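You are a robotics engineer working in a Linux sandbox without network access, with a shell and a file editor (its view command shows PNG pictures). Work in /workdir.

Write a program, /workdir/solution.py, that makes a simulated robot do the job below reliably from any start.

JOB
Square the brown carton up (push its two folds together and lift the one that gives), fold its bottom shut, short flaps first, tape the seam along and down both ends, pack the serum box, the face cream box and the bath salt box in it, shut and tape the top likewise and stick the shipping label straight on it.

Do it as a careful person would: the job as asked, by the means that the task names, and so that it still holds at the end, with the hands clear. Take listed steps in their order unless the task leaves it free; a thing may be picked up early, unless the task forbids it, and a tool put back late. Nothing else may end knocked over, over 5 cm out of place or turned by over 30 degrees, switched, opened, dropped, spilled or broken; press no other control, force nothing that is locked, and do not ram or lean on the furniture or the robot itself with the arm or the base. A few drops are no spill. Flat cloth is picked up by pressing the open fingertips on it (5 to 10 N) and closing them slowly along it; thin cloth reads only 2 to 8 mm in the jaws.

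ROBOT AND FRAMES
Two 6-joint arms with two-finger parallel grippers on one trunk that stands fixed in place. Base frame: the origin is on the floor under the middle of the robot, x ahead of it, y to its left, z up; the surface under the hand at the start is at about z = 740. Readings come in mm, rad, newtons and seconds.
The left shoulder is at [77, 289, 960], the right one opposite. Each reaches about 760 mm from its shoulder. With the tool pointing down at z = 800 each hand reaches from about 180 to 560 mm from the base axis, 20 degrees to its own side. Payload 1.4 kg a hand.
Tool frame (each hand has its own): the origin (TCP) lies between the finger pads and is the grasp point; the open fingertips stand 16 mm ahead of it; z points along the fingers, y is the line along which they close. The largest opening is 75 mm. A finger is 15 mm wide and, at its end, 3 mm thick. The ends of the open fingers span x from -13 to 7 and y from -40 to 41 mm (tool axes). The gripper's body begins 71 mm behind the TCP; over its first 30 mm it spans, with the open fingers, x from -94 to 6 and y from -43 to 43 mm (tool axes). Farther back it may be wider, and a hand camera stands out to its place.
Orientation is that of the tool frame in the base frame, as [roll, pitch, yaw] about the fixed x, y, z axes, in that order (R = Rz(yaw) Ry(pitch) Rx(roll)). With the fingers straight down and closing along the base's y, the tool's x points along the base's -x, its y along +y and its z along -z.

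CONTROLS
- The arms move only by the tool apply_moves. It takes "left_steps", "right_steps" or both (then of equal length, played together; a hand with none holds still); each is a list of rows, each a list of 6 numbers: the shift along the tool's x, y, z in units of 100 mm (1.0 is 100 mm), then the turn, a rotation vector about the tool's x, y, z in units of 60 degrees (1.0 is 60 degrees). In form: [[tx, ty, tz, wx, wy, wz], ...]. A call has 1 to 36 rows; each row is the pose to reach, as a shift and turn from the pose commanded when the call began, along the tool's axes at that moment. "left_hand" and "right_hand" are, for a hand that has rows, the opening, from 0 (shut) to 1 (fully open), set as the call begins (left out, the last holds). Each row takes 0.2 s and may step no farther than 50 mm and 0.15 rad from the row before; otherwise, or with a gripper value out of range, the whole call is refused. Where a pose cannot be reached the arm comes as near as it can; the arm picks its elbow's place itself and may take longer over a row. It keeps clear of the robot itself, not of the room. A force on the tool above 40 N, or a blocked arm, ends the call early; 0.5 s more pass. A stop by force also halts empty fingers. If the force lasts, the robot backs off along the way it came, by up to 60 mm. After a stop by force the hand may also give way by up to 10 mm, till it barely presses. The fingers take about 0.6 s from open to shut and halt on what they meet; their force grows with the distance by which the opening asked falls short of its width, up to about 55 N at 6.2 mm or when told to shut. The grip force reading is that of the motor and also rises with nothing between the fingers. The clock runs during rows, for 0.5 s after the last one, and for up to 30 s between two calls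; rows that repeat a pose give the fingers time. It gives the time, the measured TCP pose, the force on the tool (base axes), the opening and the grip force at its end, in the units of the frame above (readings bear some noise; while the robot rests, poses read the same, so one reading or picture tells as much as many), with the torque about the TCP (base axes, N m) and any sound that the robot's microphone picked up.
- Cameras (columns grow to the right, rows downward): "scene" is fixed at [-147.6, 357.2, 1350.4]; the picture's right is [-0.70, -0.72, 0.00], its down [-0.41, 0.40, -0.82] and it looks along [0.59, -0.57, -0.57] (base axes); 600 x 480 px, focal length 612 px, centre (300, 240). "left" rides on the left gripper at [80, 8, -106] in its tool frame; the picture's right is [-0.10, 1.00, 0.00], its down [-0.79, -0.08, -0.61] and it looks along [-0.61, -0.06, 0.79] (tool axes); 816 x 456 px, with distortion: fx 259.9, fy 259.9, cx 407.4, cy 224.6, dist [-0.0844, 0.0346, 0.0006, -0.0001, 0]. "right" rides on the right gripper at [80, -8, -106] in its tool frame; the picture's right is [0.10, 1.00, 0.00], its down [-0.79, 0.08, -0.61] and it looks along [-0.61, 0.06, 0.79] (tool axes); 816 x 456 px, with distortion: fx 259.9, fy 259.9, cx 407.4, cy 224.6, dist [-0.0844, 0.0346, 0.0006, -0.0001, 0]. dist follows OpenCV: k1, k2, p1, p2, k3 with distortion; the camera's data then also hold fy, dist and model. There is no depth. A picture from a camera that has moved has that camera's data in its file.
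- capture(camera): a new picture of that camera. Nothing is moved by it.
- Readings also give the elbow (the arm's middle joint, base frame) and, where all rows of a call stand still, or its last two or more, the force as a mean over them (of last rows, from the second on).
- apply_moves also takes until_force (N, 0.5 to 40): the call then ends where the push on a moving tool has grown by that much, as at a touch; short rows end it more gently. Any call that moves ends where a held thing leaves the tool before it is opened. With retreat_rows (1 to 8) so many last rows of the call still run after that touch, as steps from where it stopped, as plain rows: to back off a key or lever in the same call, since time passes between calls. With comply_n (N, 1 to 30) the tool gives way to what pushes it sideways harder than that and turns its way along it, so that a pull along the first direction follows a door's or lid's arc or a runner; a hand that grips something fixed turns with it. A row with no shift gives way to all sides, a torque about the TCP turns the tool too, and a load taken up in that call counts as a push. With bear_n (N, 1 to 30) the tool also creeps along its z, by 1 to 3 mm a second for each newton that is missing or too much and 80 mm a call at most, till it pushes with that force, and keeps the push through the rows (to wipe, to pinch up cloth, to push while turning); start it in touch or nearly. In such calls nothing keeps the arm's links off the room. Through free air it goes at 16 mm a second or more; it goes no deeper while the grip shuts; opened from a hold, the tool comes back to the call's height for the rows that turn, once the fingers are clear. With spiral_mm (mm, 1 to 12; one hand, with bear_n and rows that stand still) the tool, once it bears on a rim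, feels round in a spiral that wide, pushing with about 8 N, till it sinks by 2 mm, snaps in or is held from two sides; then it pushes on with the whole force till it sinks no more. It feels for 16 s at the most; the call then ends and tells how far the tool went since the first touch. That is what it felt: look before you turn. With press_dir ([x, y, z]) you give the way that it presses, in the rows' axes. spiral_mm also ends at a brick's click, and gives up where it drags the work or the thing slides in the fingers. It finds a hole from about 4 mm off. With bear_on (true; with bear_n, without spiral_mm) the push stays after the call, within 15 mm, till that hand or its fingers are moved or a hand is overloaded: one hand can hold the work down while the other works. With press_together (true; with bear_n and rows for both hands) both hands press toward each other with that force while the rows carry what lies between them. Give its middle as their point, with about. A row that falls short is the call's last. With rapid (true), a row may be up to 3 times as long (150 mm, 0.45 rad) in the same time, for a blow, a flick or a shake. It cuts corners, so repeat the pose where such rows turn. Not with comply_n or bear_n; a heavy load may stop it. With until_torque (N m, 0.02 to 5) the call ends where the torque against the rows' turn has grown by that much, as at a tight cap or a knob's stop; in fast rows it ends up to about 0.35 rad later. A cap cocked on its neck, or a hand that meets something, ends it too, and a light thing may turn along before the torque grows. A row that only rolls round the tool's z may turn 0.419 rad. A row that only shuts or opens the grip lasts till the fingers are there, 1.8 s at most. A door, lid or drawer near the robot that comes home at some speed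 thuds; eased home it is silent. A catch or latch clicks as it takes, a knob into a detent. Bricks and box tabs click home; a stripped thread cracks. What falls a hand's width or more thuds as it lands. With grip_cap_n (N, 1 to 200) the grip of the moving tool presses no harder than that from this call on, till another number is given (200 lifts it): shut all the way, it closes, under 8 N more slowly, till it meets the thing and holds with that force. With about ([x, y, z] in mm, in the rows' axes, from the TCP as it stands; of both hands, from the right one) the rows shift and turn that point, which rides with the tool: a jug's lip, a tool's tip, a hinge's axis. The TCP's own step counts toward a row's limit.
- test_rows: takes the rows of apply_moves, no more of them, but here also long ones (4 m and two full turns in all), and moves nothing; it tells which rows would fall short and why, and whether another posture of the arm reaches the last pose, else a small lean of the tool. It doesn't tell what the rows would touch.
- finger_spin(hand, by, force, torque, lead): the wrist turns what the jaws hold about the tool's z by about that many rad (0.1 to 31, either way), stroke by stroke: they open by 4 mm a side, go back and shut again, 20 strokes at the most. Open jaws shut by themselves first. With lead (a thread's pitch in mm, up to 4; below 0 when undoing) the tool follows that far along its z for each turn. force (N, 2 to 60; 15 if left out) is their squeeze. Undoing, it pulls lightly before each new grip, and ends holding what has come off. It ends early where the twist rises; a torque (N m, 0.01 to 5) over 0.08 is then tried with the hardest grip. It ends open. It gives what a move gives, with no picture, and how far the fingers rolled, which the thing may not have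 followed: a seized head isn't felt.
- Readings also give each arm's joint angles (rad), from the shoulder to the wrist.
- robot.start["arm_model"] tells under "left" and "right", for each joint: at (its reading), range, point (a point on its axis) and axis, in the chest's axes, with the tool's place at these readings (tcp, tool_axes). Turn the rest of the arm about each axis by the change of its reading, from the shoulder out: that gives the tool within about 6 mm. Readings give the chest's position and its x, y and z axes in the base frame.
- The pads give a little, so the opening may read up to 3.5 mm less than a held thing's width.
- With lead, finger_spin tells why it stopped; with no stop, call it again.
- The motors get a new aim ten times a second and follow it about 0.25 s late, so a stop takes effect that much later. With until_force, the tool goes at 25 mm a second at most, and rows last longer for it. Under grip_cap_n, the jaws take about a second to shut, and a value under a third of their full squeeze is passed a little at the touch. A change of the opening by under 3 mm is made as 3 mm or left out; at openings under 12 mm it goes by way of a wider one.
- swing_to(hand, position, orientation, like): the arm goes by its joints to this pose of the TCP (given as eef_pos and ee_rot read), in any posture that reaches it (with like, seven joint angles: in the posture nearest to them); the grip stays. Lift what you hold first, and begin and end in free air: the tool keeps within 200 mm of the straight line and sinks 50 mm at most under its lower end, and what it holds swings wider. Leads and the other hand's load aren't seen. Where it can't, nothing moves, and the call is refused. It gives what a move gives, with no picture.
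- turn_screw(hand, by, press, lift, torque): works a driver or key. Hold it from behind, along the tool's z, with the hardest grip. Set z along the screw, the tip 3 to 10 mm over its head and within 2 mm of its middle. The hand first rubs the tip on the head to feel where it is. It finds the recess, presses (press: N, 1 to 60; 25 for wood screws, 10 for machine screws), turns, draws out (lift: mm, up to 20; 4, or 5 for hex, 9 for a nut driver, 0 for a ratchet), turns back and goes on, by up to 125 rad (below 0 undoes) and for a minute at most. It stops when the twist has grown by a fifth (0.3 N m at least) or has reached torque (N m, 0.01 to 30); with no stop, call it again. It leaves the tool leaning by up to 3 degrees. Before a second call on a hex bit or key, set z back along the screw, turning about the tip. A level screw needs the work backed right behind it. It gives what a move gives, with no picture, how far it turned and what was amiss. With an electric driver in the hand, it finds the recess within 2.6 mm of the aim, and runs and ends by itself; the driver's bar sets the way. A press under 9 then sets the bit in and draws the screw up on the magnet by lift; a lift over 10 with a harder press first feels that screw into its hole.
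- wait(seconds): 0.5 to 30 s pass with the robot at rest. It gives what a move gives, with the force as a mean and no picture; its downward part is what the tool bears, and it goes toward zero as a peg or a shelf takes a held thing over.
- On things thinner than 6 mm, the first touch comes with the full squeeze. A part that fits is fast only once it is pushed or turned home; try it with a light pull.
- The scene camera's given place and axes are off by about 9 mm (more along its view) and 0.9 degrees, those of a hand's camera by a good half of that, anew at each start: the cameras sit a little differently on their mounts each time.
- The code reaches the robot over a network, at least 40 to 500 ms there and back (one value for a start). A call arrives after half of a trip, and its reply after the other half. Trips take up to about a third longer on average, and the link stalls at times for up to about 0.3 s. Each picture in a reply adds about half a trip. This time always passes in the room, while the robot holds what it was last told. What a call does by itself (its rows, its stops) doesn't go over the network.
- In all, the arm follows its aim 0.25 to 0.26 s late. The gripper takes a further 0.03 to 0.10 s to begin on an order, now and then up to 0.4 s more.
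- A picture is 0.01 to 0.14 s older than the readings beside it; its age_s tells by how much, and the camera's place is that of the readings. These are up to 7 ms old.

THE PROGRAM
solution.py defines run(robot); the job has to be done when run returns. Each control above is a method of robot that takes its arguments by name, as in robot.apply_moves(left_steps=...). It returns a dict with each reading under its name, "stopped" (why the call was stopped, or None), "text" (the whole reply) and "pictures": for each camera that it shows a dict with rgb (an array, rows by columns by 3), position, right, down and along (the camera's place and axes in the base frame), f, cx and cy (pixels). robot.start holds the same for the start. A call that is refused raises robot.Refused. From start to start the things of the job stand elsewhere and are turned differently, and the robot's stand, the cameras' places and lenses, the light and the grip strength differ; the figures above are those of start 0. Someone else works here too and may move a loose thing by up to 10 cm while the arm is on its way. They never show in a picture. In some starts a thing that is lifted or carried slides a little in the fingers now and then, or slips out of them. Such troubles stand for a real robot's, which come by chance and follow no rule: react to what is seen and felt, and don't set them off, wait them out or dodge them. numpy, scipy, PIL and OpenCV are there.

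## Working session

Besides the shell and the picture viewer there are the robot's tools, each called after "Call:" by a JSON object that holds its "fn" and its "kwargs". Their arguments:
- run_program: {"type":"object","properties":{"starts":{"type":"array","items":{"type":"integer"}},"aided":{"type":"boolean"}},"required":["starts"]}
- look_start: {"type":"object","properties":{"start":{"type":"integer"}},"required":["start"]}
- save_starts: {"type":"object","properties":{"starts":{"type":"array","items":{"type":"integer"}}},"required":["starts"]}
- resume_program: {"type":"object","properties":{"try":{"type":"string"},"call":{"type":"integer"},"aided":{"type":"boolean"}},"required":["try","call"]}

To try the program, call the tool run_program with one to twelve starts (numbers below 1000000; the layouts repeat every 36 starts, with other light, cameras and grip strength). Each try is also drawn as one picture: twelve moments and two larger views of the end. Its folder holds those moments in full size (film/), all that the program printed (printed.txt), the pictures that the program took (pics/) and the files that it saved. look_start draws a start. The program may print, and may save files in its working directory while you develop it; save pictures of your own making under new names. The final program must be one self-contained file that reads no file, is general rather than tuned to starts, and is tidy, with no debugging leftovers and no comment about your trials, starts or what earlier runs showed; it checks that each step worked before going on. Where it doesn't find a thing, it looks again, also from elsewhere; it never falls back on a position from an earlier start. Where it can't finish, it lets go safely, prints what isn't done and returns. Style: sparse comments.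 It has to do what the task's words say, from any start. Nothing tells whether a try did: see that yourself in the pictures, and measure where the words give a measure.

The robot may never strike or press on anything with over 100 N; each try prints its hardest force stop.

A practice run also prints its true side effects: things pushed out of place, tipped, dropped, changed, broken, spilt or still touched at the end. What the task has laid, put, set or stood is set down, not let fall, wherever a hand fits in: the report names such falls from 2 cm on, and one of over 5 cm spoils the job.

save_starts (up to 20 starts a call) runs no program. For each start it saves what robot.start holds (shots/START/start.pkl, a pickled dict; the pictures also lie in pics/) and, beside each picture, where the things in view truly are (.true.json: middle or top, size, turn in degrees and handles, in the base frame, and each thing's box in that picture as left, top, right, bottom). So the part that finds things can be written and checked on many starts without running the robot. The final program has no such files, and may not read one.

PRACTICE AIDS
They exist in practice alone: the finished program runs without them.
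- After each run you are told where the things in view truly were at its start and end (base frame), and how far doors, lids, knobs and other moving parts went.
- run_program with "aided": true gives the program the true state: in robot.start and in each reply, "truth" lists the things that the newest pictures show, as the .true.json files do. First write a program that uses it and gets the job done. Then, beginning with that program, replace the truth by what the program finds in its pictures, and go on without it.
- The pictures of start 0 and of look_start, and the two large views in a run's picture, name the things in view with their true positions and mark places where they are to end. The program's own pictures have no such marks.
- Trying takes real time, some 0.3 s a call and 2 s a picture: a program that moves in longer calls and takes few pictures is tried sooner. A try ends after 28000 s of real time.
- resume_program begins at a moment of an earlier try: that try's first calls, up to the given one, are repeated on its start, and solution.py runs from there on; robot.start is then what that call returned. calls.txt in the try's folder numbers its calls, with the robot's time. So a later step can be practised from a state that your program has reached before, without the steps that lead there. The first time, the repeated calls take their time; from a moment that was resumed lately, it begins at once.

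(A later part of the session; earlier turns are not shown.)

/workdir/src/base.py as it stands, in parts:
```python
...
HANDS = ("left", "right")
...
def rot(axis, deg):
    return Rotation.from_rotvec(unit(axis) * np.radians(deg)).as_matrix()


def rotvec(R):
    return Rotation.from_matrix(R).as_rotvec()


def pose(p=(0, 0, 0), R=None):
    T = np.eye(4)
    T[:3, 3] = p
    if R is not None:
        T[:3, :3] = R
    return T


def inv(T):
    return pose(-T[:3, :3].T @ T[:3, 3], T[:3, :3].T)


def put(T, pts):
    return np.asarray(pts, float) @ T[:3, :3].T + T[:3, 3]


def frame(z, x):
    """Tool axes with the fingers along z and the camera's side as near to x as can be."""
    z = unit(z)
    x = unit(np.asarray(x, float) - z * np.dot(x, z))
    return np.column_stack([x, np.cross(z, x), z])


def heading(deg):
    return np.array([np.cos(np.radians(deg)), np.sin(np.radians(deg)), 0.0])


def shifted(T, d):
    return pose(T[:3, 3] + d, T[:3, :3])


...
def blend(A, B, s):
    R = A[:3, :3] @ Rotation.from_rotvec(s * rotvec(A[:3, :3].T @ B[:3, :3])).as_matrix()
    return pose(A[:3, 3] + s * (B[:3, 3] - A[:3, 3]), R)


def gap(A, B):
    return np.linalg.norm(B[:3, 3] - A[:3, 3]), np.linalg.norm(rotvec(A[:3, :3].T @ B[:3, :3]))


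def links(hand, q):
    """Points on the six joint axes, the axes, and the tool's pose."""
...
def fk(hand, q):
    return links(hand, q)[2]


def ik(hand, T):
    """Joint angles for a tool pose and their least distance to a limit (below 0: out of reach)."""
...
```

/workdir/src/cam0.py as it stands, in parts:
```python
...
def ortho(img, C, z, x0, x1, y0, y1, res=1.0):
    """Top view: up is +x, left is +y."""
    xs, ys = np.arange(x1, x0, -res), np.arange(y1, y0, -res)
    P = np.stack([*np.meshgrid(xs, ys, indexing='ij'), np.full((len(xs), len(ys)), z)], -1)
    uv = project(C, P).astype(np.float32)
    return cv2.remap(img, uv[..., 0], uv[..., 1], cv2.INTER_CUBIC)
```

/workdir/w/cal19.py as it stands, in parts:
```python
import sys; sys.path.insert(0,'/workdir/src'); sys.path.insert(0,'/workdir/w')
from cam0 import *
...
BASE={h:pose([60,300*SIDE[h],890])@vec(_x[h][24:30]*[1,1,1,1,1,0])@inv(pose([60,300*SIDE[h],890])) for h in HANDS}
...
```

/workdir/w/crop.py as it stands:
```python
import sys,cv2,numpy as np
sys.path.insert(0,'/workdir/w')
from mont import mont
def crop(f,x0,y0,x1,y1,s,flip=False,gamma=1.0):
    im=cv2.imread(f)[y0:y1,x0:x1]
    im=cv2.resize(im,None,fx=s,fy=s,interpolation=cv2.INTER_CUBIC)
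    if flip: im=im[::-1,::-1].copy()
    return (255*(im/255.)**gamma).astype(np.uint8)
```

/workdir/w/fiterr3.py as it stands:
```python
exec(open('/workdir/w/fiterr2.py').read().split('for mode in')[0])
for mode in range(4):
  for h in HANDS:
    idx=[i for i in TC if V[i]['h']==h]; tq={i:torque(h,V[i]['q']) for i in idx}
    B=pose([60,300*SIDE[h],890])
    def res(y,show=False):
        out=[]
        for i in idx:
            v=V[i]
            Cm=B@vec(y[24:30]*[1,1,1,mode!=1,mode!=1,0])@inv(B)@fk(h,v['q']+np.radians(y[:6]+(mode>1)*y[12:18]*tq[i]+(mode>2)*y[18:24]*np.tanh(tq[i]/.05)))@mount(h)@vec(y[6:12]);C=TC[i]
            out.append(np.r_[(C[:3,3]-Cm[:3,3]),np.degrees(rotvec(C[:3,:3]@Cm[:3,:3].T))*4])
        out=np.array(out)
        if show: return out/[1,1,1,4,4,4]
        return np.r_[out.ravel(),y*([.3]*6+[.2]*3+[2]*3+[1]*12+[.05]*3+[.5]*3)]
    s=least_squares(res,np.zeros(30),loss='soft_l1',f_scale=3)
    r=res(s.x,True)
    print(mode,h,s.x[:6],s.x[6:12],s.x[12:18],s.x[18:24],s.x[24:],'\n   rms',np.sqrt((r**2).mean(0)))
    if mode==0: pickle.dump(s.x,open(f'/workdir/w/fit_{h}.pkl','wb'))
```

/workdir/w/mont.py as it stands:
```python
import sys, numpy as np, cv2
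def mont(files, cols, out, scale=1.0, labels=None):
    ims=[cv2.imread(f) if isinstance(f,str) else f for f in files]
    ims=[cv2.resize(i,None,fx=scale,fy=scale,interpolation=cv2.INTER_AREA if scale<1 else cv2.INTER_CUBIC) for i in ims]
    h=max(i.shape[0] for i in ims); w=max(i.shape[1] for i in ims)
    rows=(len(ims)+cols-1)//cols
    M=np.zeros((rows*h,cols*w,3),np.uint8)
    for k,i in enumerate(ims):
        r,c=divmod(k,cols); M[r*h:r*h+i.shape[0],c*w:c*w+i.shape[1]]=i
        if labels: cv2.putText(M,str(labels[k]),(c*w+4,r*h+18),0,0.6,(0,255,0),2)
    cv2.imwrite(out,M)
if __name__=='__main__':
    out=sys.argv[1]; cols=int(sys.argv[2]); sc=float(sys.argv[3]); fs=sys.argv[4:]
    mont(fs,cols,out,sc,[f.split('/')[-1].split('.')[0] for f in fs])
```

View /workdir/w/b.png

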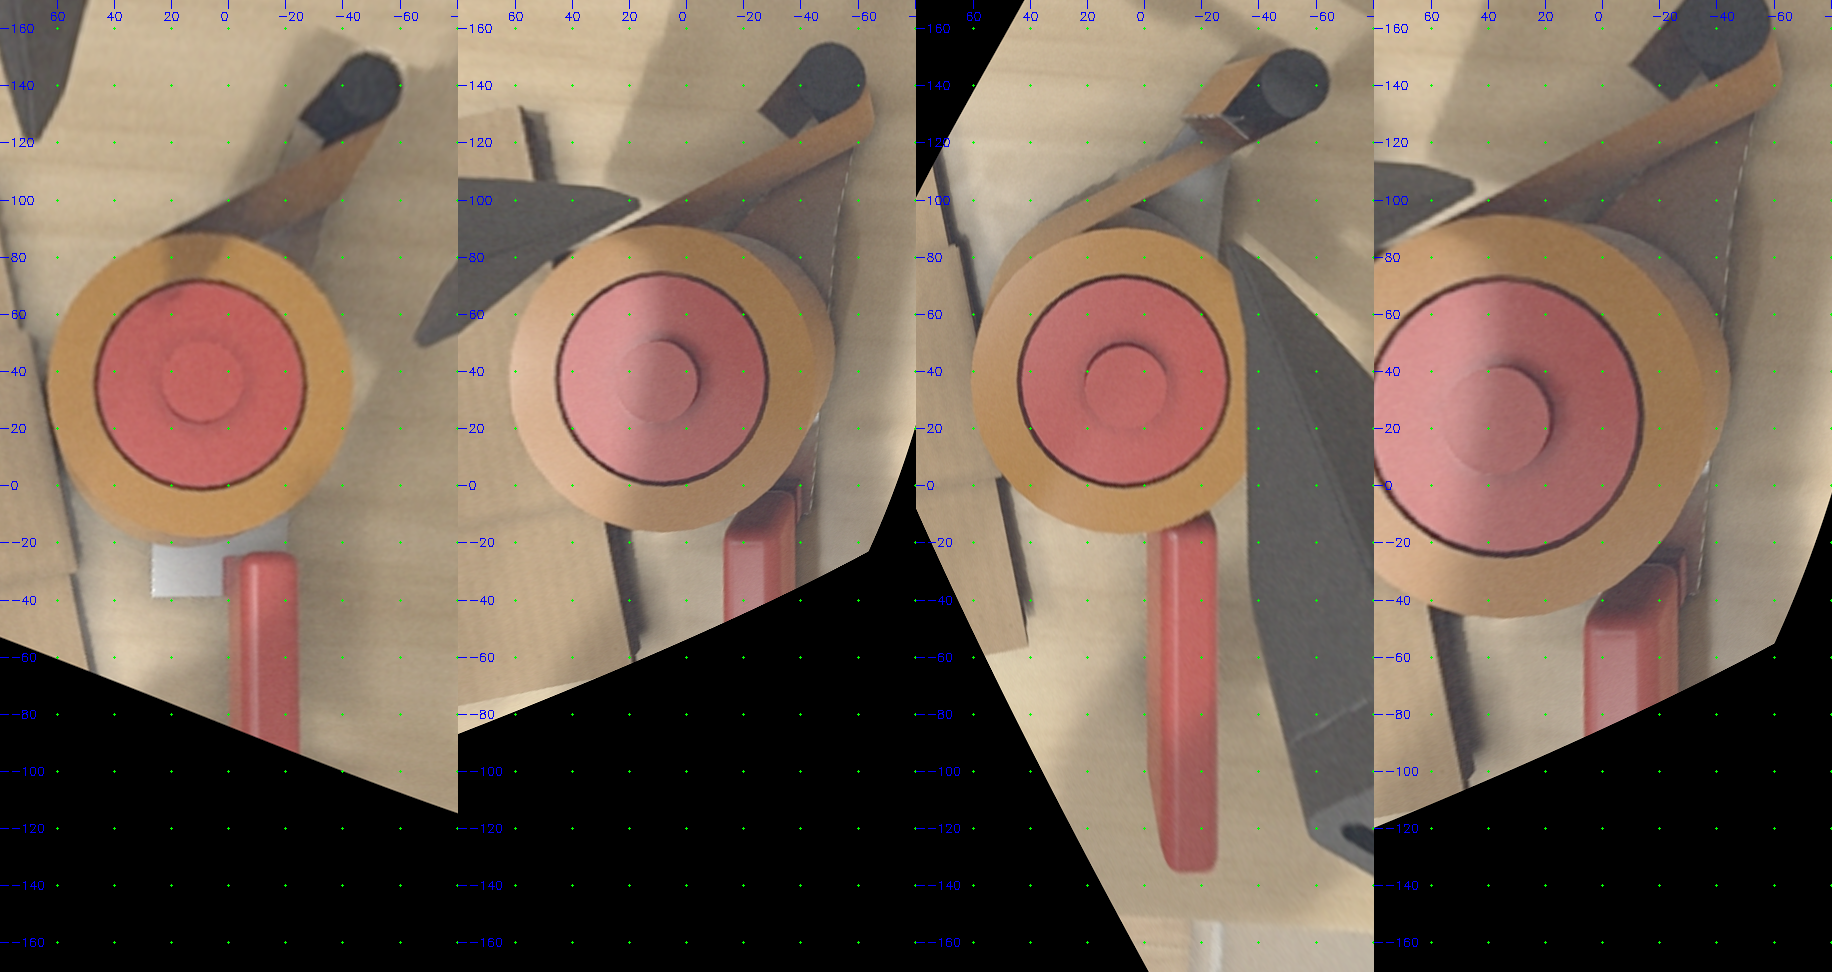

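```bash
cd /workdir
cat > src/motion0.py <<'E'
from base import *
import pickle, os, sys
sys.path.insert(0,'/workdir/w')


def line(A, B, mm=30.0, rad=0.12):
    d, a = gap(A, B)
    n = max(1, int(np.ceil(max(d / mm, a / rad))))
    return [blend(A, B, (i + 1) / n) for i in range(n)]


class Bot:
    def __init__(self, robot, state=None):
        import cal19
        self.robot = robot
        self.base, self.off, self.mnt = cal19.BASE, cal19.OFF, cal19.MNT
        self.log = []
        self.n = 0
        self.mem = {}
        self.truth = {t['name']: t for t in robot.start.get('truth', [])}
        if state:
            s = pickle.load(open(state, 'rb'))
            self.cmd, self.n, self.mem = s['cmd'], s['n'], s['mem']
            self.note(s['last'])
        else:
            self.note(robot.start)
            self.cmd = {h: self.read[h].copy() for h in HANDS}

    def true(self, h, T):
        return self.base[h] @ fk(h, ik(h, T)[0] + self.off[h])

    def joints(self, h, T):
        q, room = ik(h, inv(self.base[h]) @ T)
        return q - self.off[h], room

    def raw(self, h, T):
        return fk(h, self.joints(h, T)[0])

    def aim(self, h):
        return self.true(h, self.cmd[h])

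    def at(self, h):
        return self.base[h] @ fk(h, self.q[h] + self.off[h])

    def note(self, r):
        if 'left_eef_pos' in r:
            self.last = r
            self.read = {h: pose(r[h + '_eef_pos'], Rotation.from_euler('xyz', r[h + '_ee_rot']).as_matrix()) for h in HANDS}
            self.q = {h: np.delete(r[h + '_joint angles'], 2) for h in HANDS}
            self.force = {h: np.array(r.get(h + '_mean force', r[h + '_contact_force']), float) for h in HANDS}
            self.opening = {h: r[h + '_opening'] for h in HANDS}
        if r.get('truth'):
            self.truth = {t['name']: t for t in r['truth']}

    def save(self):
        pickle.dump(dict(cmd=self.cmd, n=self.n, mem=self.mem, last={k: v for k, v in self.last.items() if k != 'pictures'}), open(f'state{self.n}.pkl', 'wb'))
        pickle.dump(self.log[-1], open(f'log{self.n}.pkl', 'wb'))

    def call(self, name, **kw):
        r = getattr(self.robot, name)(**kw)
        self.n += 1
        self.note(r)
        self.log.append(dict(n=self.n, name=name, kw=kw, r=r, cmd=dict(self.cmd), q=dict(self.q)))
        return r

    def rows(self, paths, grips=None, hold=0, **kw):
        grips = dict(grips or {})
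        paths = {h: [self.raw(h, T) for T in p] for h, p in paths.items()}
        for h in grips:
            paths.setdefault(h, [self.cmd[h]])
        n = max(len(p) for p in paths.values()) + hold
        paths = {h: p + [p[-1]] * (n - len(p)) for h, p in paths.items()}
        for i in range(0, n, 36):
            args = dict(kw)
            for h, p in paths.items():
                D = [inv(self.cmd[h]) @ T for T in p[i:i + 36]]
                args[h + '_steps'] = [[*map(float, T[:3, 3] / 100), *map(float, rotvec(T[:3, :3]) / (np.pi / 3))] for T in D]
                if h in grips and i == 0:
                    args[h + '_hand'] = float(grips[h])
            r = self.call('apply_moves', **args)
            short = 'out of reach' in r['text']
            for h, p in paths.items():
                self.cmd[h] = self.read[h].copy() if (r['stopped'] or short or 'bear_n' in kw) else p[min(i + 35, n - 1)]
            extra = [l for l in r['text'].split('\n') if not l.startswith(('left_', 'right_', 'chest', 't:')) and 'allow a turn' not in l]
            if r['stopped'] or extra:
                print('   #', self.n, r['stopped'], extra)
            self.save()
            if r['stopped'] or short:
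                break
        return r

    def joint_line(self, h, A, B, mm=45.0, rad=0.14):
        qa, qb = self.joints(h, A)[0] + self.off[h], self.joints(h, B)[0] + self.off[h]
        n = 1
        while True:
            P = [self.base[h] @ fk(h, qa + (qb - qa) * i / n) for i in range(n + 1)]
            g = np.array([gap(a, b) for a, b in zip(P, P[1:])]).max(0)
            if g[0] <= mm and g[1] <= rad:
                return P[1:]
            n += 1

    def go(self, mm=35.0, rad=0.12, joint=False, grips=None, hold=0, kw=None, **goals):
        paths = {}
        for h, G in goals.items():
            G = G if isinstance(G, list) else [G]
            A, P = self.aim(h), []
            for B in G:
                P += self.joint_line(h, A, B) if joint else line(A, B, mm, rad)
                A = B
            k = int(np.argmin([self.joints(h, T)[1] for T in P]))
            q, room = self.joints(h, P[k])
            if room < 0:
                print('   ! out of reach', h, k, round(room, 3), np.round(q, 2))
            paths[h] = P
        return self.rows(paths, grips, hold, **(kw or {}))

    def look(self, cam):
        r = self.call('capture', camera=cam)
        self.save()
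        return r['pictures'][cam]

    def show(self, tag=''):
        s = f'[{self.n}] t={self.last["t"]} {tag}'
        for h in HANDS:
            s += f' | {h[0]} p={np.round(self.at(h)[:3,3]).astype(int).tolist()} e={np.round(self.read[h][:3,3]-self.cmd[h][:3,3]).astype(int).tolist()} F={np.round(self.force[h]).astype(int).tolist()} o={self.opening[h]}'
        print(s)

    def carton(self):
        s = ''
        for k, t in sorted(self.truth.items()):
            if 'now' in t:
                s += ''.join(w[0] for w in k.split()[2:]) + f"={t['now']:.0f} "
            elif k in ('brown carton', 'red tape gun'):
                s += f"{k.split()[-1]} {t['centre']} yaw {t['yaw']} tilt {t['tilt']} "
        print('    ', s)


def tool(p, az, tilt=0.0, roll=0.0):
    """Fingers tilted from straight down toward the heading az; the camera on the side away from az."""
    e = heading(az)
    z = np.sin(np.radians(tilt)) * e - np.cos(np.radians(tilt)) * Z
    x = -np.cos(np.radians(tilt)) * e - np.sin(np.radians(tilt)) * Z
    return pose(p, frame(z, x) @ rot(Z, roll))


def tipped(tip, R):
    """Tool pose that puts the middle of the fingertips at tip."""
    return pose(np.asarray(tip, float) - R @ np.array([-3.0, 0, 16.0]), R)
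E
cat > solution.py <<'E'
import sys; sys.path.insert(0,'/workdir/src')
from motion0 import *
def run(robot):
    b=Bot(robot)
    F=pose([385,-148,740],rot(Z,-75)); u=F[:3,0]; v=F[:3,1]
    # drag: open fingers on the middle of the flat carton
    R0=frame(-Z,-v)
    p=put(F,[90,0,12])
    b.go(right=tipped(p+[0,0,40],R0),left=tool([330,150,900],-30,10),joint=True); b.show()
    b.go(right=tipped(p+[0,0,4],R0),mm=15,hold=1); b.show('near')
    for dz in(0,-4,-8,-12):
        b.go(right=tipped(p+[0,0,dz],R0),mm=15,hold=2); b.show(dz)
    F2=pose([380,-110,740],rot(Z,-90))
    b.go(right=F2@inv(F)@b.aim('right'),mm=6,rad=0.04,hold=1); b.show('dragged')
    b.go(right=shifted(b.aim('right'),[0,0,130]),grips={'right':0,'left':0}); b.look('scene'); b.carton(); b.look('right'); b.carton()
E
```

```text
(no output)
```

Call:
{"fn": "run_program", "kwargs": {"starts": [19], "aided": true}}

```text
start 19: the program ran to its end; ended at 15 s after 10 calls; force stops 0; side effects: none; picture: runs/007_start19/film.png
truly, at the start (base frame, mm): brown carton middle [385.0, -148.0, 742.0], turned -75.0 degrees; serum box middle [257.0, 189.0, 759.0], turned 96.0 degrees; brown carton inside top [342.0, -159.0, 818.0], turned -75.0 degrees; face cream box middle [382.0, 232.0, 760.0], turned -85.0 degrees; bath salt box middle [360.0, 64.0, 756.0], turned 33.0 degrees; shipping label middle [539.0, 130.0, 815.0], turned -88.0 degrees; brown carton left bottom flap middle [294.0, -136.0, 748.0], turned to 0.0 degrees (shut 90.0, open 0.0); brown carton front bottom flap middle [299.0, -171.0, 742.0], turned to 0.0 degrees (shut 90.0, open 0.0); brown carton left wall middle [375.0, -114.0, 748.0], turned to 2.0 degrees (shut 90.0, open 0.0); brown carton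 left top flap middle [457.0, -91.0, 748.0], turned to 0.0 degrees (shut 90.0, open 0.0); brown carton back bottom flap middle [339.0, -316.0, 751.0], turned to 0.0 degrees (shut 90.0, open 0.0); brown carton front top flap middle [470.0, -124.0, 742.0], turned to 0.0 degrees (shut 90.0, open 0.0); brown carton back wall middle [424.0, -292.0, 751.0], turned to 178.0 degrees (shut 90.0, open 0.0); brown carton right bottom flap middle [352.0, -348.0, 744.0], turned to -0.0 degrees (shut 90.0, open 0.0); brown carton back top flap middle [510.0, -269.0, 751.0], turned to 0.0 degrees (shut 90.0, open 0.0); red tape gun middle [435.0, -466.0, 769.0], turned 4.0 degrees
truly, at the end (base frame, mm): brown carton middle [380.0, -130.0, 742.0], turned -75.0 degrees; serum box middle [257.0, 189.0, 759.0], turned 96.0 degrees; brown carton inside top [337.0, -141.0, 818.0], turned -75.0 degrees; face cream box middle [382.0, 232.0, 760.0], turned -85.0 degrees; bath salt box middle [360.0, 64.0, 756.0], turned 33.0 degrees; shipping label middle [539.0, 130.0, 815.0], turned -88.0 degrees; brown carton back wall middle [418.0, -275.0, 751.0], turned to 178.0 degrees (shut 90.0, open 0.0); brown carton back bottom flap middle [332.0, -297.0, 751.0], turned to 0.0 degrees (shut 90.0, open 0.0); brown carton front bottom flap middle [294.0, -152.0, 742.0], turned to 0.0 degrees (shut 90.0, open 0.0); brown carton left wall middle [372.0, -96.0, 748.0], turned to 2.0 degrees (shut 90.0, open 0.0); brown carton left bottom flap middle [289.0, -117.0, 748.0], turned to 0.0 degrees (shut 90.0, open 0.0); brown carton right wall middle [427.0, -309.0, 744.0], turned to 2.0 degrees (shut 90.0, open 0.0); brown carton right bottom flap middle [345.0, -330.0, 744.0], turned to -0.0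 degrees (shut 90.0, open 0.0); brown carton back top flap middle [504.0, -253.0, 751.0], turned to 0.0 degrees (shut 90.0, open 0.0); brown carton front top flap middle [466.0, -108.0, 742.0], turned to 0.0 degrees (shut 90.0, open 0.0); brown carton left top flap middle [454.0, -75.0, 748.0], turned to 0.0 degrees (shut 90.0, open 0.0)
truly, parts that move: brown carton left bottom flap turns from 90 (shut) to 0 (open) degrees: 0 at the start, 0 to 0 on the way, 0 at the end; brown carton front bottom flap turns from 90 (shut) to 0 (open) degrees: 0 at the start, 0 to 0 on the way, 0 at the end; brown carton left wall turns from 90 (shut) to 0 (open) degrees: 2 at the start, 2 to 2 on the way, 2 at the end; brown carton left top flap turns from 90 (shut) to 0 (open) degrees: 0 at the start, 0 to 0 on the way, 0 at the end; brown carton back bottom flap turns from 90 (shut) to 0 (open) degrees: 0 at the start, 0 to 0 on the way, 0 at the end; brown carton front top flap turns from 90 (shut) to 0 (open) degrees: 0 at the start, 0 to 0 on the way, 0 at the end; brown carton back wall turns from 90 (shut) to 0 (open) degrees: 178 at the start, 178 to 178 on the way, 178 at the end; brown carton right bottom flap turns from 90 (shut) to 0 (open) degrees: -0 at the start, -0 to -0 on the way, -0 at the end
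[1] t=2.6  | l p=[334, 151, 905] e=[4, 1, 5] F=[2, -1, 2] o=74.9 | r p=[406, -234, 814] e=[1, 2, 6] F=[0, 0, 2] o=74.9
[2] t=4.2 near | l p=[333, 150, 905] e=[3, 0, 5] F=[1, 1, 1] o=74.9 | r p=[409, -233, 779] e=[3, 2, 7] F=[0, 1, 0] o=74.9
[3] t=5.6 0 | l p=[333, 150, 905] e=[3, 0, 5] F=[0, 0, 1] o=74.9 | r p=[408, -233, 774] e=[2, 3, 7] F=[0, 0, 2] o=74.9
[4] t=7.1 -4 | l p=[333, 150, 904] e=[3, 0, 4] F=[0, 1, 1] o=74.9 | r p=[407, -233, 770] e=[2, 2, 6] F=[0, 0, 2] o=74.9
[5] t=8.5 -8 | l p=[333, 150, 904] e=[3, 0, 4] F=[0, 0, 1] o=74.9 | r p=[408, -233, 769] e=[2, 2, 9] F=[-2, 0, 4] o=74.9
[6] t=10.0 -12 | l p=[333, 150, 904] e=[3, 0, 4] F=[0, 0, 1] o=74.9 | r p=[407, -234, 768] e=[2, 2, 12] F=[-2, 0, 6] o=74.9
[7] t=12.6 dragged | l p=[332, 150, 904] e=[2, 0, 4] F=[1, 1, 2] o=74.9 | r p=[391, -213, 770] e=[14, -13, 15] F=[5, -4, 9] o=74.5
     carton [380.0, -130.0, 742.0] yaw -75.0 tilt 0 bbf=0 btf=0 bw=178 fbf=0 ftf=0 lbf=0 ltf=0 lw=2 rbf=-0 rw=2 
     carton [380.0, -130.0, 742.0] yaw -75.0 tilt 0 bbf=0 btf=0 bw=178 fbf=0 ftf=0 lbf=0 ltf=0 lw=2 rbf=-0 rw=2
```

```bash
cd /workdir; cat > w/stiff.py <<'E'
import sys; sys.path.insert(0,'/workdir/src')
from base import *
import pickle,glob
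np.set_printoptions(precision=3,suppress=True,linewidth=170)
log=pickle.load(open('runs/006_start19/log.pkl','rb'))
log=[e for e in log]
rows={h:[] for h in HANDS}
prev=None
for i,e in enumerate(log):
    if e['name']!='apply_moves' or i+1>=len(log): continue
    r=e['r']; cmd=log[i+1]['cmd']
    for h in HANDS:
        if h+'_steps' not in e['kw']: continue
        q=np.delete(r[h+'_joint angles'],2); qc=ik(h,cmd[h])[0]; q0=ik(h,e['cmd'][h])[0]
        P,A,T=links(h,q); J=np.vstack([np.cross(A,(T[:3,3]-P)/1000).T,A.T])
        tau=J.T@np.r_[r.get(h+'_mean force',r[h+'_contact_force']),r[h+'_wrist_torque']]
        rows[h].append(np.r_[q-qc,tau,qc-q0])
for h in HANDS:
    R=np.array(rows[h])
    for j in range(6):
        A=np.c_[R[:,j],np.ones(len(R))]; k=np.linalg.lstsq(A,R[:,6+j],rcond=None)[0]
        B=np.c_[np.sign(R[:,12+j]),np.ones(len(R))]; f=np.linalg.lstsq(B,R[:,j],rcond=None)[0]
        print(h,j,'kp,b',k,'res',np.std(A@k-R[:,6+j]).round(3),'| err=dir*',f,'res',np.std(B@f-R[:,j]).round(4))
R=np.array(rows['right']); print(np.c_[R[:12,:6]*1000,R[:12,12:]])
E
python3 w/stiff.py
```

```text
left 0 kp,b [29.216 -0.001] res 0.342 | err=dir* [-0.004  0.001] res 0.0034
left 1 kp,b [-12.08    0.148] res 0.481 | err=dir* [-0.012  0.001] res 0.0052
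left 2 kp,b [79.954  0.169] res 0.568 | err=dir* [-0.011  0.001] res 0.0063
left 3 kp,b [-42.805   0.303] res 0.603 | err=dir* [-0.01 -0.  ] res 0.0062
left 4 kp,b [-1.401 -0.029] res 0.182 | err=dir* [-0.008  0.   ] res 0.0033
left 5 kp,b [1.364 0.028] res 0.131 | err=dir* [-0.007 -0.002] res 0.003
right 0 kp,b [ 5.549 -0.045] res 0.329 | err=dir* [-0.004 -0.001] res 0.0043
right 1 kp,b [-26.194   0.1  ] res 0.453 | err=dir* [-0.011  0.   ] res 0.009
right 2 kp,b [56.509  0.116] res 1.206 | err=dir* [-0.008 -0.   ] res 0.0111
right 3 kp,b [-11.628   0.081] res 1.05 | err=dir* [-0.009  0.003] res 0.008
right 4 kp,b [-0.614 -0.   ] res 0.105 | err=dir* [-0.008  0.001] res 0.0037
right 5 kp,b [-0.715 -0.03 ] res 0.133 | err=dir* [-0.006 -0.001] res 0.0047
[[ -3.779  -9.027  -0.838  11.34   -2.456   2.704  -0.611   0.064   0.009  -0.065   0.016  -1.07 ]
 [ -1.803  -4.862 -14.239   5.934   8.573  -7.28    0.007   0.251  -0.445   0.087  -0.126   0.28 ]
 [ -0.37   -1.231 -25.443  10.088  -4.989  -1.355   0.233   0.326  -0.289   0.017   0.052   0.387]
 [ -2.176  18.749 -15.6    11.022 -11.785  11.71    0.55   -0.394   0.632  -0.282   0.082  -0.353]
 [  4.917  18.153  -7.727  -5.482   9.84   -6.403  -0.059  -0.149   0.04    0.085  -0.147   0.709]
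 [  2.044  18.106 -12.664   9.403   1.992  10.089   0.011  -0.096   0.455  -0.663   0.196  -0.409]
 [  9.499  12.786  -8.101 -12.386  12.82   -2.411  -0.253  -0.352   0.124   0.15   -0.088   0.23 ]
 [ 12.477  10.463  -8.98   -9.728   9.896  -1.944  -0.219  -0.052   0.092   0.067  -0.182   0.009]
 [ -2.208   3.754  -6.825  15.554 -10.39   -2.807  -0.163  -0.191   0.137  -0.127   0.148  -0.198]
 [  1.996  -6.799   7.973  -5.255  11.176  -8.68   -0.109   0.367  -0.111   0.149  -0.368   0.737]
 [ -6.227  -5.472  -7.468  17.548  12.043  -3.08    0.322   0.497  -0.756  -0.098  -0.127   0.199]
 [  0.727  13.367  -8.041  -4.923   8.542   0.421  -0.436  -0.237   0.373   0.175  -0.243  -1.933]]
```

```bash
cd /workdir; cat > w/stiff2.py <<'E'
import sys; sys.path.insert(0,'/workdir/src')
from base import *
import pickle,glob
from scipy.optimize import least_squares
np.set_printoptions(precision=3,suppress=True,linewidth=170)
log=pickle.load(open('runs/006_start19/log.pkl','rb'))
D=[]
def add(r,cmd,h):
    q=np.delete(r[h+'_joint angles'],2); qc=ik(h,cmd[h])[0]
    P,A,T=links(h,q); J=np.vstack([np.cross(A,(T[:3,3]-P)/1000).T,A.T])
    D.append((q-qc,J,np.r_[r.get(h+'_mean force',r[h+'_contact_force']),r[h+'_wrist_torque']]))
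for i,e in enumerate(log):
    if e['name']!='apply_moves' or i+1>=len(log): continue
    for h in HANDS:
        if h+'_steps' in e['kw']: add(e['r'],log[i+1]['cmd'],h)
n0=len(D)
for n in range(1,8):
    s=pickle.load(open(f'runs/007_start19/state{n}.pkl','rb')); add(s['last'],s['cmd'],'right')
for name,f in (('full',lambda J,t,l:np.linalg.solve(J@J.T+l*l*np.eye(6),J@t)[:3]),('pos',lambda J,t,l:np.linalg.solve(J[:3]@J[:3].T+l*l*np.eye(3),J[:3]@t))):
    res=lambda x:np.concatenate([f(J,x[:6]*e,x[6])-W[:3] for e,J,W in D])
    s=least_squares(res,[80,80,80,10,10,10,.03]); print(name,s.x,np.std(s.fun),np.std([W[:3] for _,_,W in D]))
    print(s.fun[3*n0:].reshape(-1,3)[-3:])
print(D[-1][0],D[-1][2],D[-2][0],D[-2][2])
E
python3 w/stiff2.py
```

```text
full [34.615 57.911 33.332  8.818 -5.579  4.28   0.096] 1.7147561440750192 2.675572918118147
[[ 0.552 -0.089 -0.968]
 [ 0.131 -0.427 -1.723]
 [-4.611  1.356 -4.047]]
pos [ 46.029  48.809 139.996  37.098  15.319  82.912   0.147] 1.9500381423569815 2.675572918118147
[[ 2.139  0.453 -0.989]
 [ 1.74   0.115 -1.535]
 [-0.969  1.165 -4.432]]
[-0.026 -0.031 -0.025  0.026  0.037 -0.029] [ 5.   -3.8   9.    0.32  0.11 -0.01] [ 0.002 -0.029 -0.009  0.031 -0.004  0.007] [-2.06  0.2   6.14 -0.06  0.    0.  ]
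```

```bash
cd /workdir; cat > solution.py <<'E'
import sys; sys.path.insert(0,'/workdir/src')
from motion0 import *
def run(robot):
    b=Bot(robot,'/workdir/runs/007_start19/state10.pkl')
    F=pose([380,-130,740],rot(Z,-75)); u=F[:3,0]; v=F[:3,1]
    RL=frame(-Z*np.cos(.55)+u*np.sin(.55),-v); RR=frame(-Z*np.cos(.25)-u*np.sin(.25),-v)
    L=lambda a,z:tipped(put(F,[a,-25,z]),RL)
    R=lambda a,z:tipped(put(F,[a,-35,z]),RR)
    b.go(left=L(-128,70),right=R(275,70),joint=True); b.show()
    b.go(left=L(-128,-4),right=R(275,-4),mm=20,hold=1); b.show('down')
    b.go(left=L(-100,-3),right=R(250,0),mm=8,hold=1); b.show('in'); b.look('scene'); b.carton()
    b.go(left=L(-92,-3),right=R(240,18),mm=5,hold=1); b.show('lift'); b.look('scene'); b.carton()
    arc=lambda th,r:R(110+r*np.cos(np.radians(th)),3+r*np.sin(np.radians(th)))
    b.go(left=L(-96,-3),right=[arc(t,132) for t in(15,25,35)],mm=10); b.show('35'); b.look('scene'); b.carton()
    b.go(right=[arc(t,125) for t in(50,65,80,95)],mm=15); b.show('95'); b.look('scene'); b.carton(); b.look('right')
    b.go(right=[arc(t,130) for t in(80,65,50,30)],mm=15); b.show('back'); b.look('scene'); b.carton()
E
```

```text
(no output)
```

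Call:
{"fn": "resume_program", "kwargs": {"try": "007_start19", "call": 10, "aided": true}}

```text
start 19: the program ran to its end; ended at 36 s after 13 calls; force stops 0; side effects: carton is still touched; carton right is still touched; picture: runs/008_start19/film.png
truly, at the start (base frame, mm): brown carton middle [385.0, -148.0, 742.0], turned -75.0 degrees; serum box middle [257.0, 189.0, 759.0], turned 96.0 degrees; brown carton inside top [342.0, -159.0, 818.0], turned -75.0 degrees; face cream box middle [382.0, 232.0, 760.0], turned -85.0 degrees; bath salt box middle [360.0, 64.0, 756.0], turned 33.0 degrees; shipping label middle [539.0, 130.0, 815.0], turned -88.0 degrees; brown carton left bottom flap middle [294.0, -136.0, 748.0], turned to 0.0 degrees (shut 90.0, open 0.0); brown carton front bottom flap middle [299.0, -171.0, 742.0], turned to 0.0 degrees (shut 90.0, open 0.0); brown carton left wall middle [375.0, -114.0, 748.0], turned to 2.0 degrees (shut 90.0, open 0.0); brown carton left top flap middle [457.0, -91.0, 748.0], turned to 0.0 degrees (shut 90.0, open 0.0); brown carton back bottom flap middle [339.0, -316.0, 751.0], turned to 0.0 degrees (shut 90.0, open 0.0); brown carton front top flap middle [470.0, -124.0, 742.0], turned to 0.0 degrees (shut 90.0, open 0.0); brown carton back wall middle [424.0, -292.0, 751.0], turned to 178.0 degrees (shut 90.0, open 0.0); brown carton right bottom flap middle [352.0, -348.0, 744.0], turned to -0.0 degrees (shut 90.0, open 0.0); brown carton back top flap middle [510.0, -269.0, 751.0], turned to 0.0 degrees (shut 90.0, open 0.0); red tape gun middle [435.0, -466.0, 769.0], turned 4.0 degrees
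truly, at the end (base frame, mm): brown carton middle [381.0, -128.0, 762.0], turned -75.0 degrees; serum box middle [257.0, 189.0, 759.0], turned 96.0 degrees; brown carton inside top [335.0, -126.0, 839.0], turned -75.0 degrees; face cream box middle [382.0, 232.0, 760.0], turned -85.0 degrees; bath salt box middle [361.0, 64.0, 756.0], turned 33.0 degrees; shipping label middle [539.0, 130.0, 815.0], turned -88.0 degrees; brown carton left wall middle [371.0, -94.0, 762.0], turned to 2.0 degrees (shut 90.0, open 0.0); brown carton right wall middle [427.0, -304.0, 798.0], turned to 2.0 degrees (shut 90.0, open 0.0); brown carton right bottom flap middle [345.0, -325.0, 800.0], turned to -0.0 degrees (shut 90.0, open 0.0); brown carton left bottom flap middle [289.0, -115.0, 764.0], turned to 0.0 degrees (shut 90.0, open 0.0); red tape gun middle [437.0, -479.0, 769.0], turned 3.0 degrees; brown carton back wall middle [418.0, -269.0, 798.0], turned to 178.0 degrees (shut 90.0, open 0.0); brown carton back bottom flap middle [332.0, -292.0, 800.0], turned to 0.0 degrees (shut 90.0, open 0.0); brown carton front bottom flap middle [295.0, -151.0, 764.0], turned to 0.0 degrees (shut 90.0, open 0.0); brown carton left top flap middle [454.0, -72.0, 761.0], turned to 0.0 degrees (shut 90.0, open 0.0); brown carton right top flap middle [509.0, -282.0, 797.0], turned to -0.0 degrees (shut 90.0, open 0.0)
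truly, parts that move: brown carton left bottom flap turns from 90 (shut) to 0 (open) degrees: 0 at the start, 0 to 0 on the way, 0 at the end; brown carton front bottom flap turns from 90 (shut) to 0 (open) degrees: 0 at the start, 0 to 0 on the way, 0 at the end; brown carton left wall turns from 90 (shut) to 0 (open) degrees: 2 at the start, 2 to 2 on the way, 2 at the end; brown carton left top flap turns from 90 (shut) to 0 (open) degrees: 0 at the start, 0 to 0 on the way, 0 at the end; brown carton back bottom flap turns from 90 (shut) to 0 (open) degrees: 0 at the start, 0 to 0 on the way, 0 at the end; brown carton front top flap turns from 90 (shut) to 0 (open) degrees: 0 at the start, 0 to 0.4 on the way, 0.4 at the end; brown carton back wall turns from 90 (shut) to 0 (open) degrees: 178 at the start, 178 to 178 on the way, 178 at the end; brown carton right bottom flap turns from 90 (shut) to 0 (open) degrees: -0 at the start, -0 to -0 on the way, -0 at the end
[11] t=17.6  | l p=[323, -5, 829] e=[5, 1, 5] F=[-1, 1, 3] o=0.0 | r p=[418, -410, 830] e=[2, 0, 5] F=[-4, 2, 0] o=0.0
[12] t=19.4 down | l p=[324, -8, 758] e=[7, -2, 8] F=[0, 0, 2] o=0.0 | r p=[417, -403, 774] e=[1, 7, 23] F=[-2, 4, 9] o=0.0
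[13] t=21.3 in | l p=[323, -24, 755] e=[-2, 9, 4] F=[-3, 7, 6] o=0.0 | r p=[412, -394, 756] e=[3, -9, 1] F=[4, -4, 2] o=0.0
     carton [380.0, -131.0, 742.0] yaw -75.0 tilt 0 bbf=0 btf=0 bw=178 fbf=0 ftf=0 lbf=0 ltf=0 lw=2 rbf=-0 gun [437.0, -479.0, 769.0] yaw 3.0 tilt 0 
[15] t=23.8 lift | l p=[323, -24, 754] e=[-4, 16, 4] F=[-4, 10, 9] o=0.0 | r p=[413, -391, 767] e=[7, -16, -5] F=[4, -4, -1] o=0.0
     carton [381.0, -130.0, 745.0] yaw -75.0 tilt 1 bbf=0 btf=0 bw=178 fbf=0 ftf=0 lbf=0 ltf=0 lw=2 rbf=-0 gun [437.0, -479.0, 769.0] yaw 3.0 tilt 0 
[17] t=26.7 35 | l p=[323, -24, 754] e=[-3, 12, 4] F=[-2, 8, 9] o=0.0 | r p=[415, -382, 829] e=[15, -28, -4] F=[3, -7, -1] o=0.0
     carton [381.0, -128.0, 763.0] yaw -75.0 tilt 11 bbf=0 btf=0 bw=178 fbf=0 ftf=0 lbf=0 ltf=0 lw=2 rbf=-0 gun [437.0, -479.0, 769.0] yaw 3.0 tilt 0 
[19] t=30.5 95 | l p=[323, -24, 754] e=[-3, 13, 4] F=[-3, 8, 10] o=0.0 | r p=[446, -336, 907] e=[76, -98, 31] F=[11, -21, 10] o=0.0
     carton [390.0, -114.0, 787.0] yaw -68.0 tilt 24 bbf=0 btf=0 bw=178 fbf=0 ftf=0 lbf=0 ltf=0 lw=2 rbf=-0 gun [437.0, -479.0, 769.0] yaw 3.0 tilt 0 
[22] t=34.9 back | l p=[323, -24, 754] e=[-3, 12, 4] F=[-2, 8, 8] o=0.0 | r p=[413, -384, 825] e=[11, -26, 3] F=[-2, -4, 1] o=0.0
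     carton [381.0, -128.0, 762.0] yaw -75.0 tilt 10 bbf=0 btf=0 bw=178 fbf=0 ftf=0 lbf=0 ltf=0 lw=2 rbf=-0 gun [437.0, -479.0, 769.0] yaw 3.0 tilt 0
```

```bash
cd /workdir; cat > w/last.sh <<'E'
#!/bin/bash
# montage of the newest run's pictures: last.sh cols scale [count] [pattern]
d=$(ls -d /workdir/runs/* | tail -1); echo $d
python3 /workdir/w/mont.py /workdir/w/a.png $1 $2 $(ls $d/pics/*${4}.png | grep -v '/000_' | tail -${3:-12})
E
chmod +x w/last.sh; w/last.sh 3 0.8; cat $(ls -d runs/* | tail -1)/calls.txt | tr '\n' ';'
```

```text
/workdir/runs/008_start19
1 2.6 s apply_moves;2 4.2 s apply_moves;3 5.6 s apply_moves;4 7.1 s apply_moves;5 8.5 s apply_moves;6 10.0 s apply_moves;7 12.6 s apply_moves;8 14.3 s apply_moves;9 14.6 s capture;10 15.1 s capture;11 17.6 s apply_moves;12 19.4 s apply_moves;13 21.3 s apply_moves;14 21.6 s capture;15 23.8 s apply_moves;16 24.1 s capture;17 26.7 s apply_moves;18 27.1 s capture;19 30.5 s apply_moves;20 30.8 s capture;21 31.3 s capture;22 34.9 s apply_moves;23 35.2 s capture;
```

View /workdir/w/a.png

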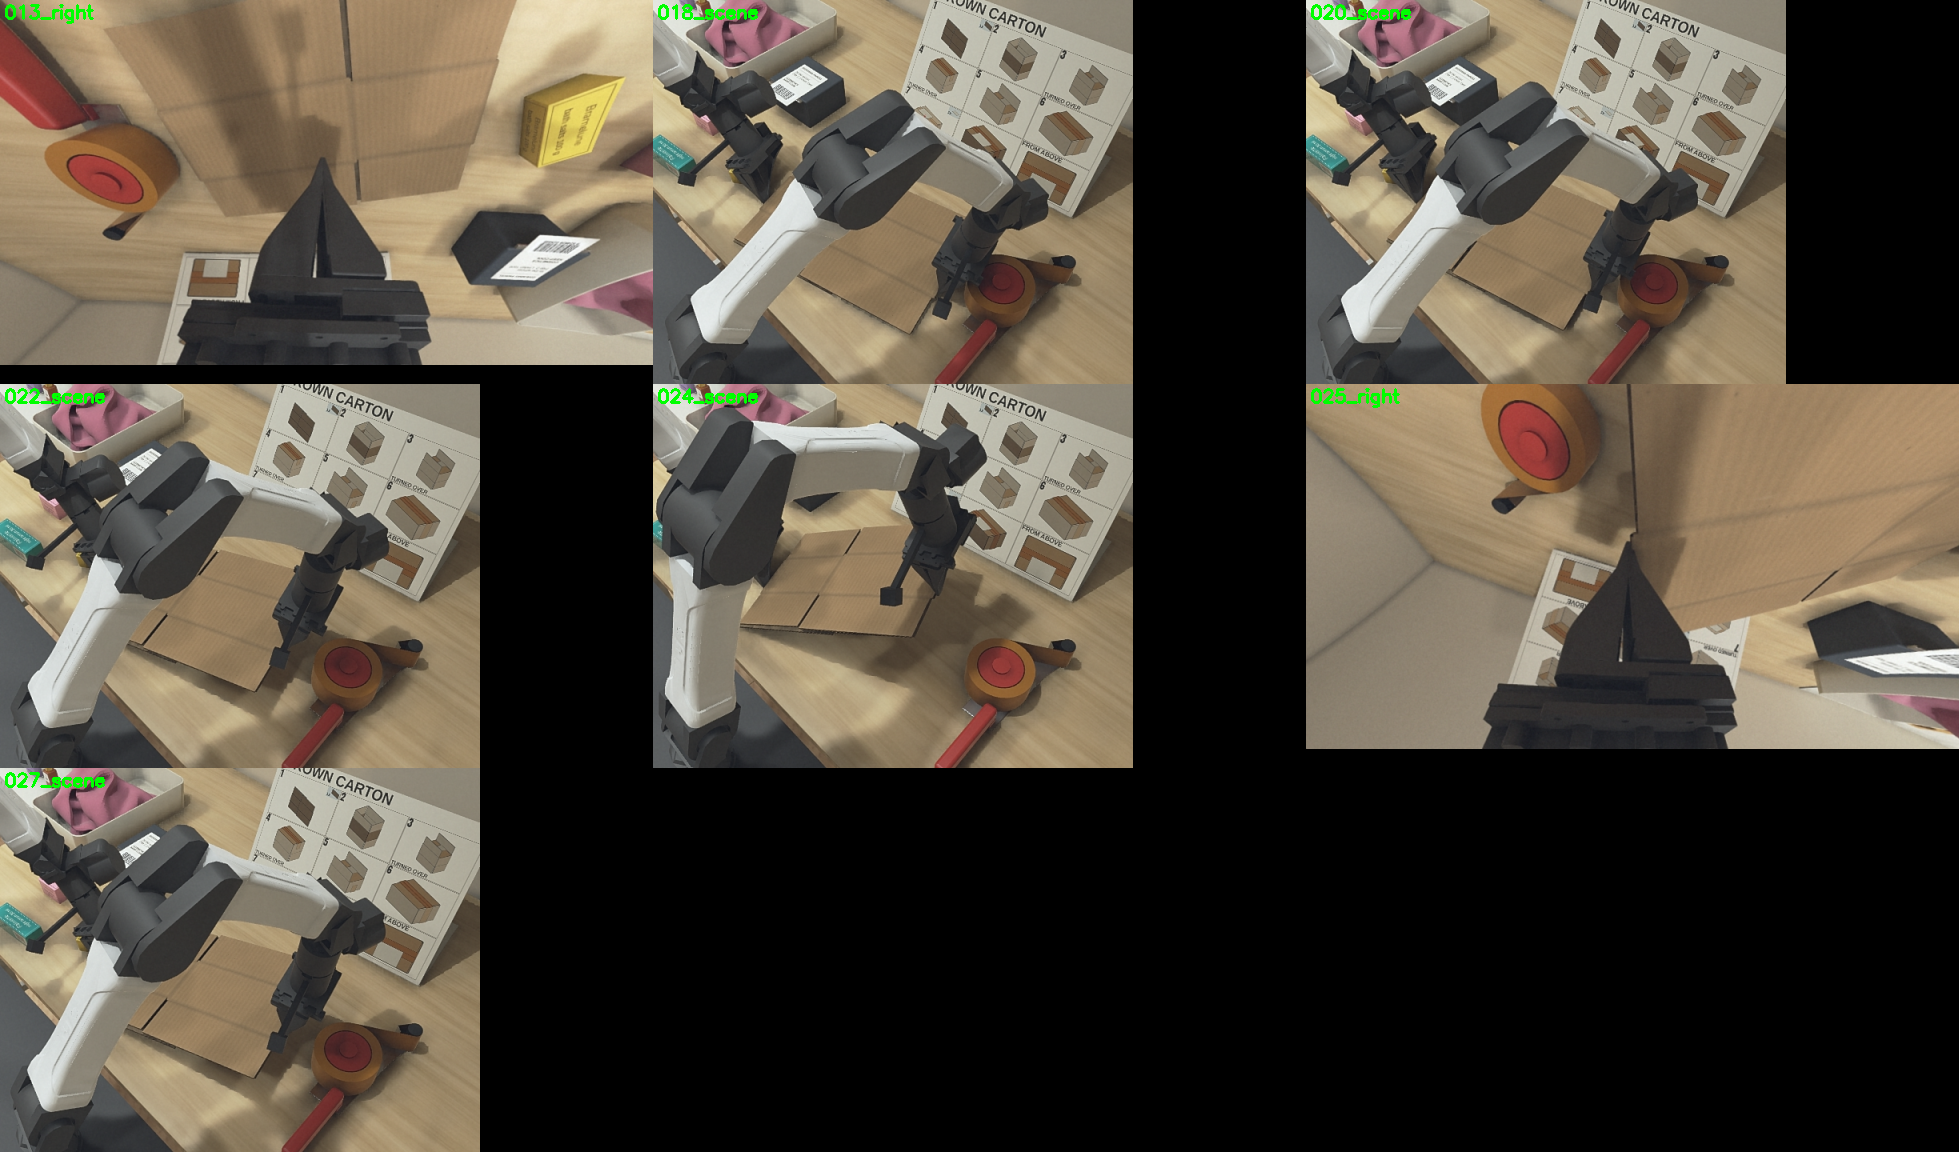

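```bash
cd /workdir; cat > w/stiff3.py <<'E'
import sys; sys.path.insert(0,'/workdir/src')
from base import *
import pickle,glob
np.set_printoptions(precision=3,suppress=True,linewidth=170)
for n in sys.argv[2:]:
    s=pickle.load(open(f'{sys.argv[1]}/state{n}.pkl','rb')); r=s['last']
    for h in HANDS:
        q=np.delete(r[h+'_joint angles'],2); qc=ik(h,s['cmd'][h])[0]
        P,A,T=links(h,q); J=np.vstack([np.cross(A,(T[:3,3]-P)/1000).T,A.T])
        W=np.r_[r[h+'_contact_force'],r[h+'_wrist_torque']]
        print(n,h[0],'e',q-qc,'tau',J.T@W,'W',W,'k',(J.T@W/(q-qc)).round(0))
E
python3 w/stiff3.py runs/008_start19 12 15 17 19
```

```text
12 l e [-0.002 -0.019 -0.015  0.02   0.005 -0.003] tau [ 0.061 -0.661 -0.239 -0.028 -0.154  0.042] W [-0.4   0.2   2.1   0.06  0.01  0.01] k [-24.  35.  16.  -1. -31. -13.]
12 r e [ 0.004 -0.051 -0.008  0.06  -0.03   0.006] tau [ 1.287 -2.763 -0.316  1.238 -0.698  0.263] W [-2.4   4.3   9.3   0.01 -0.15  0.  ] k [296.  54.  38.  21.  23.  43.]
15 l e [-0.022 -0.034  0.018  0.069 -0.    -0.018] tau [-1.483 -1.69   1.8    1.295 -0.161 -0.315] W [-3.9  10.5   9.1  -0.01 -0.13 -0.02] k [ 66.  50. 100.  19. 685.  18.]
15 r e [-0.02   0.015 -0.012 -0.035  0.034 -0.022] tau [-1.139 -0.739 -1.886 -1.304  0.497 -0.267] W [ 4.3  -4.4  -0.8   0.03  0.    0.02] k [ 57. -49. 154.  37.  14.  12.]
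17 l e [-0.016 -0.026  0.002  0.077  0.003 -0.012] tau [-1.554 -2.121  0.793  0.814 -0.036 -0.191] W [-2.1   8.4   9.    0.11 -0.12  0.02] k [ 95.  81. 349.  11. -14.  16.]
17 r e [-0.029  0.006 -0.01  -0.07   0.076 -0.034] tau [-2.093 -0.208 -1.255 -1.112  0.924 -0.376] W [ 2.6  -6.6  -1.2   0.03 -0.11  0.05] k [ 71. -33. 122.  16.  12.  11.]
19 l e [-0.018 -0.026  0.002  0.077  0.003 -0.012] tau [-1.419 -2.507  0.679  0.721 -0.216 -0.154] W [-2.8   8.5   9.9  -0.04 -0.2   0.08] k [ 77.  96. 299.   9. -86.  13.]
19 r e [-0.109 -0.048 -0.058 -0.2    0.35  -0.123] tau [-7.772 -3.918 -5.769 -2.807  3.765 -1.183] W [ 10.8  -21.1    9.5   -0.14   0.09   0.04] k [71. 82. 99. 14. 11. 10.]
```

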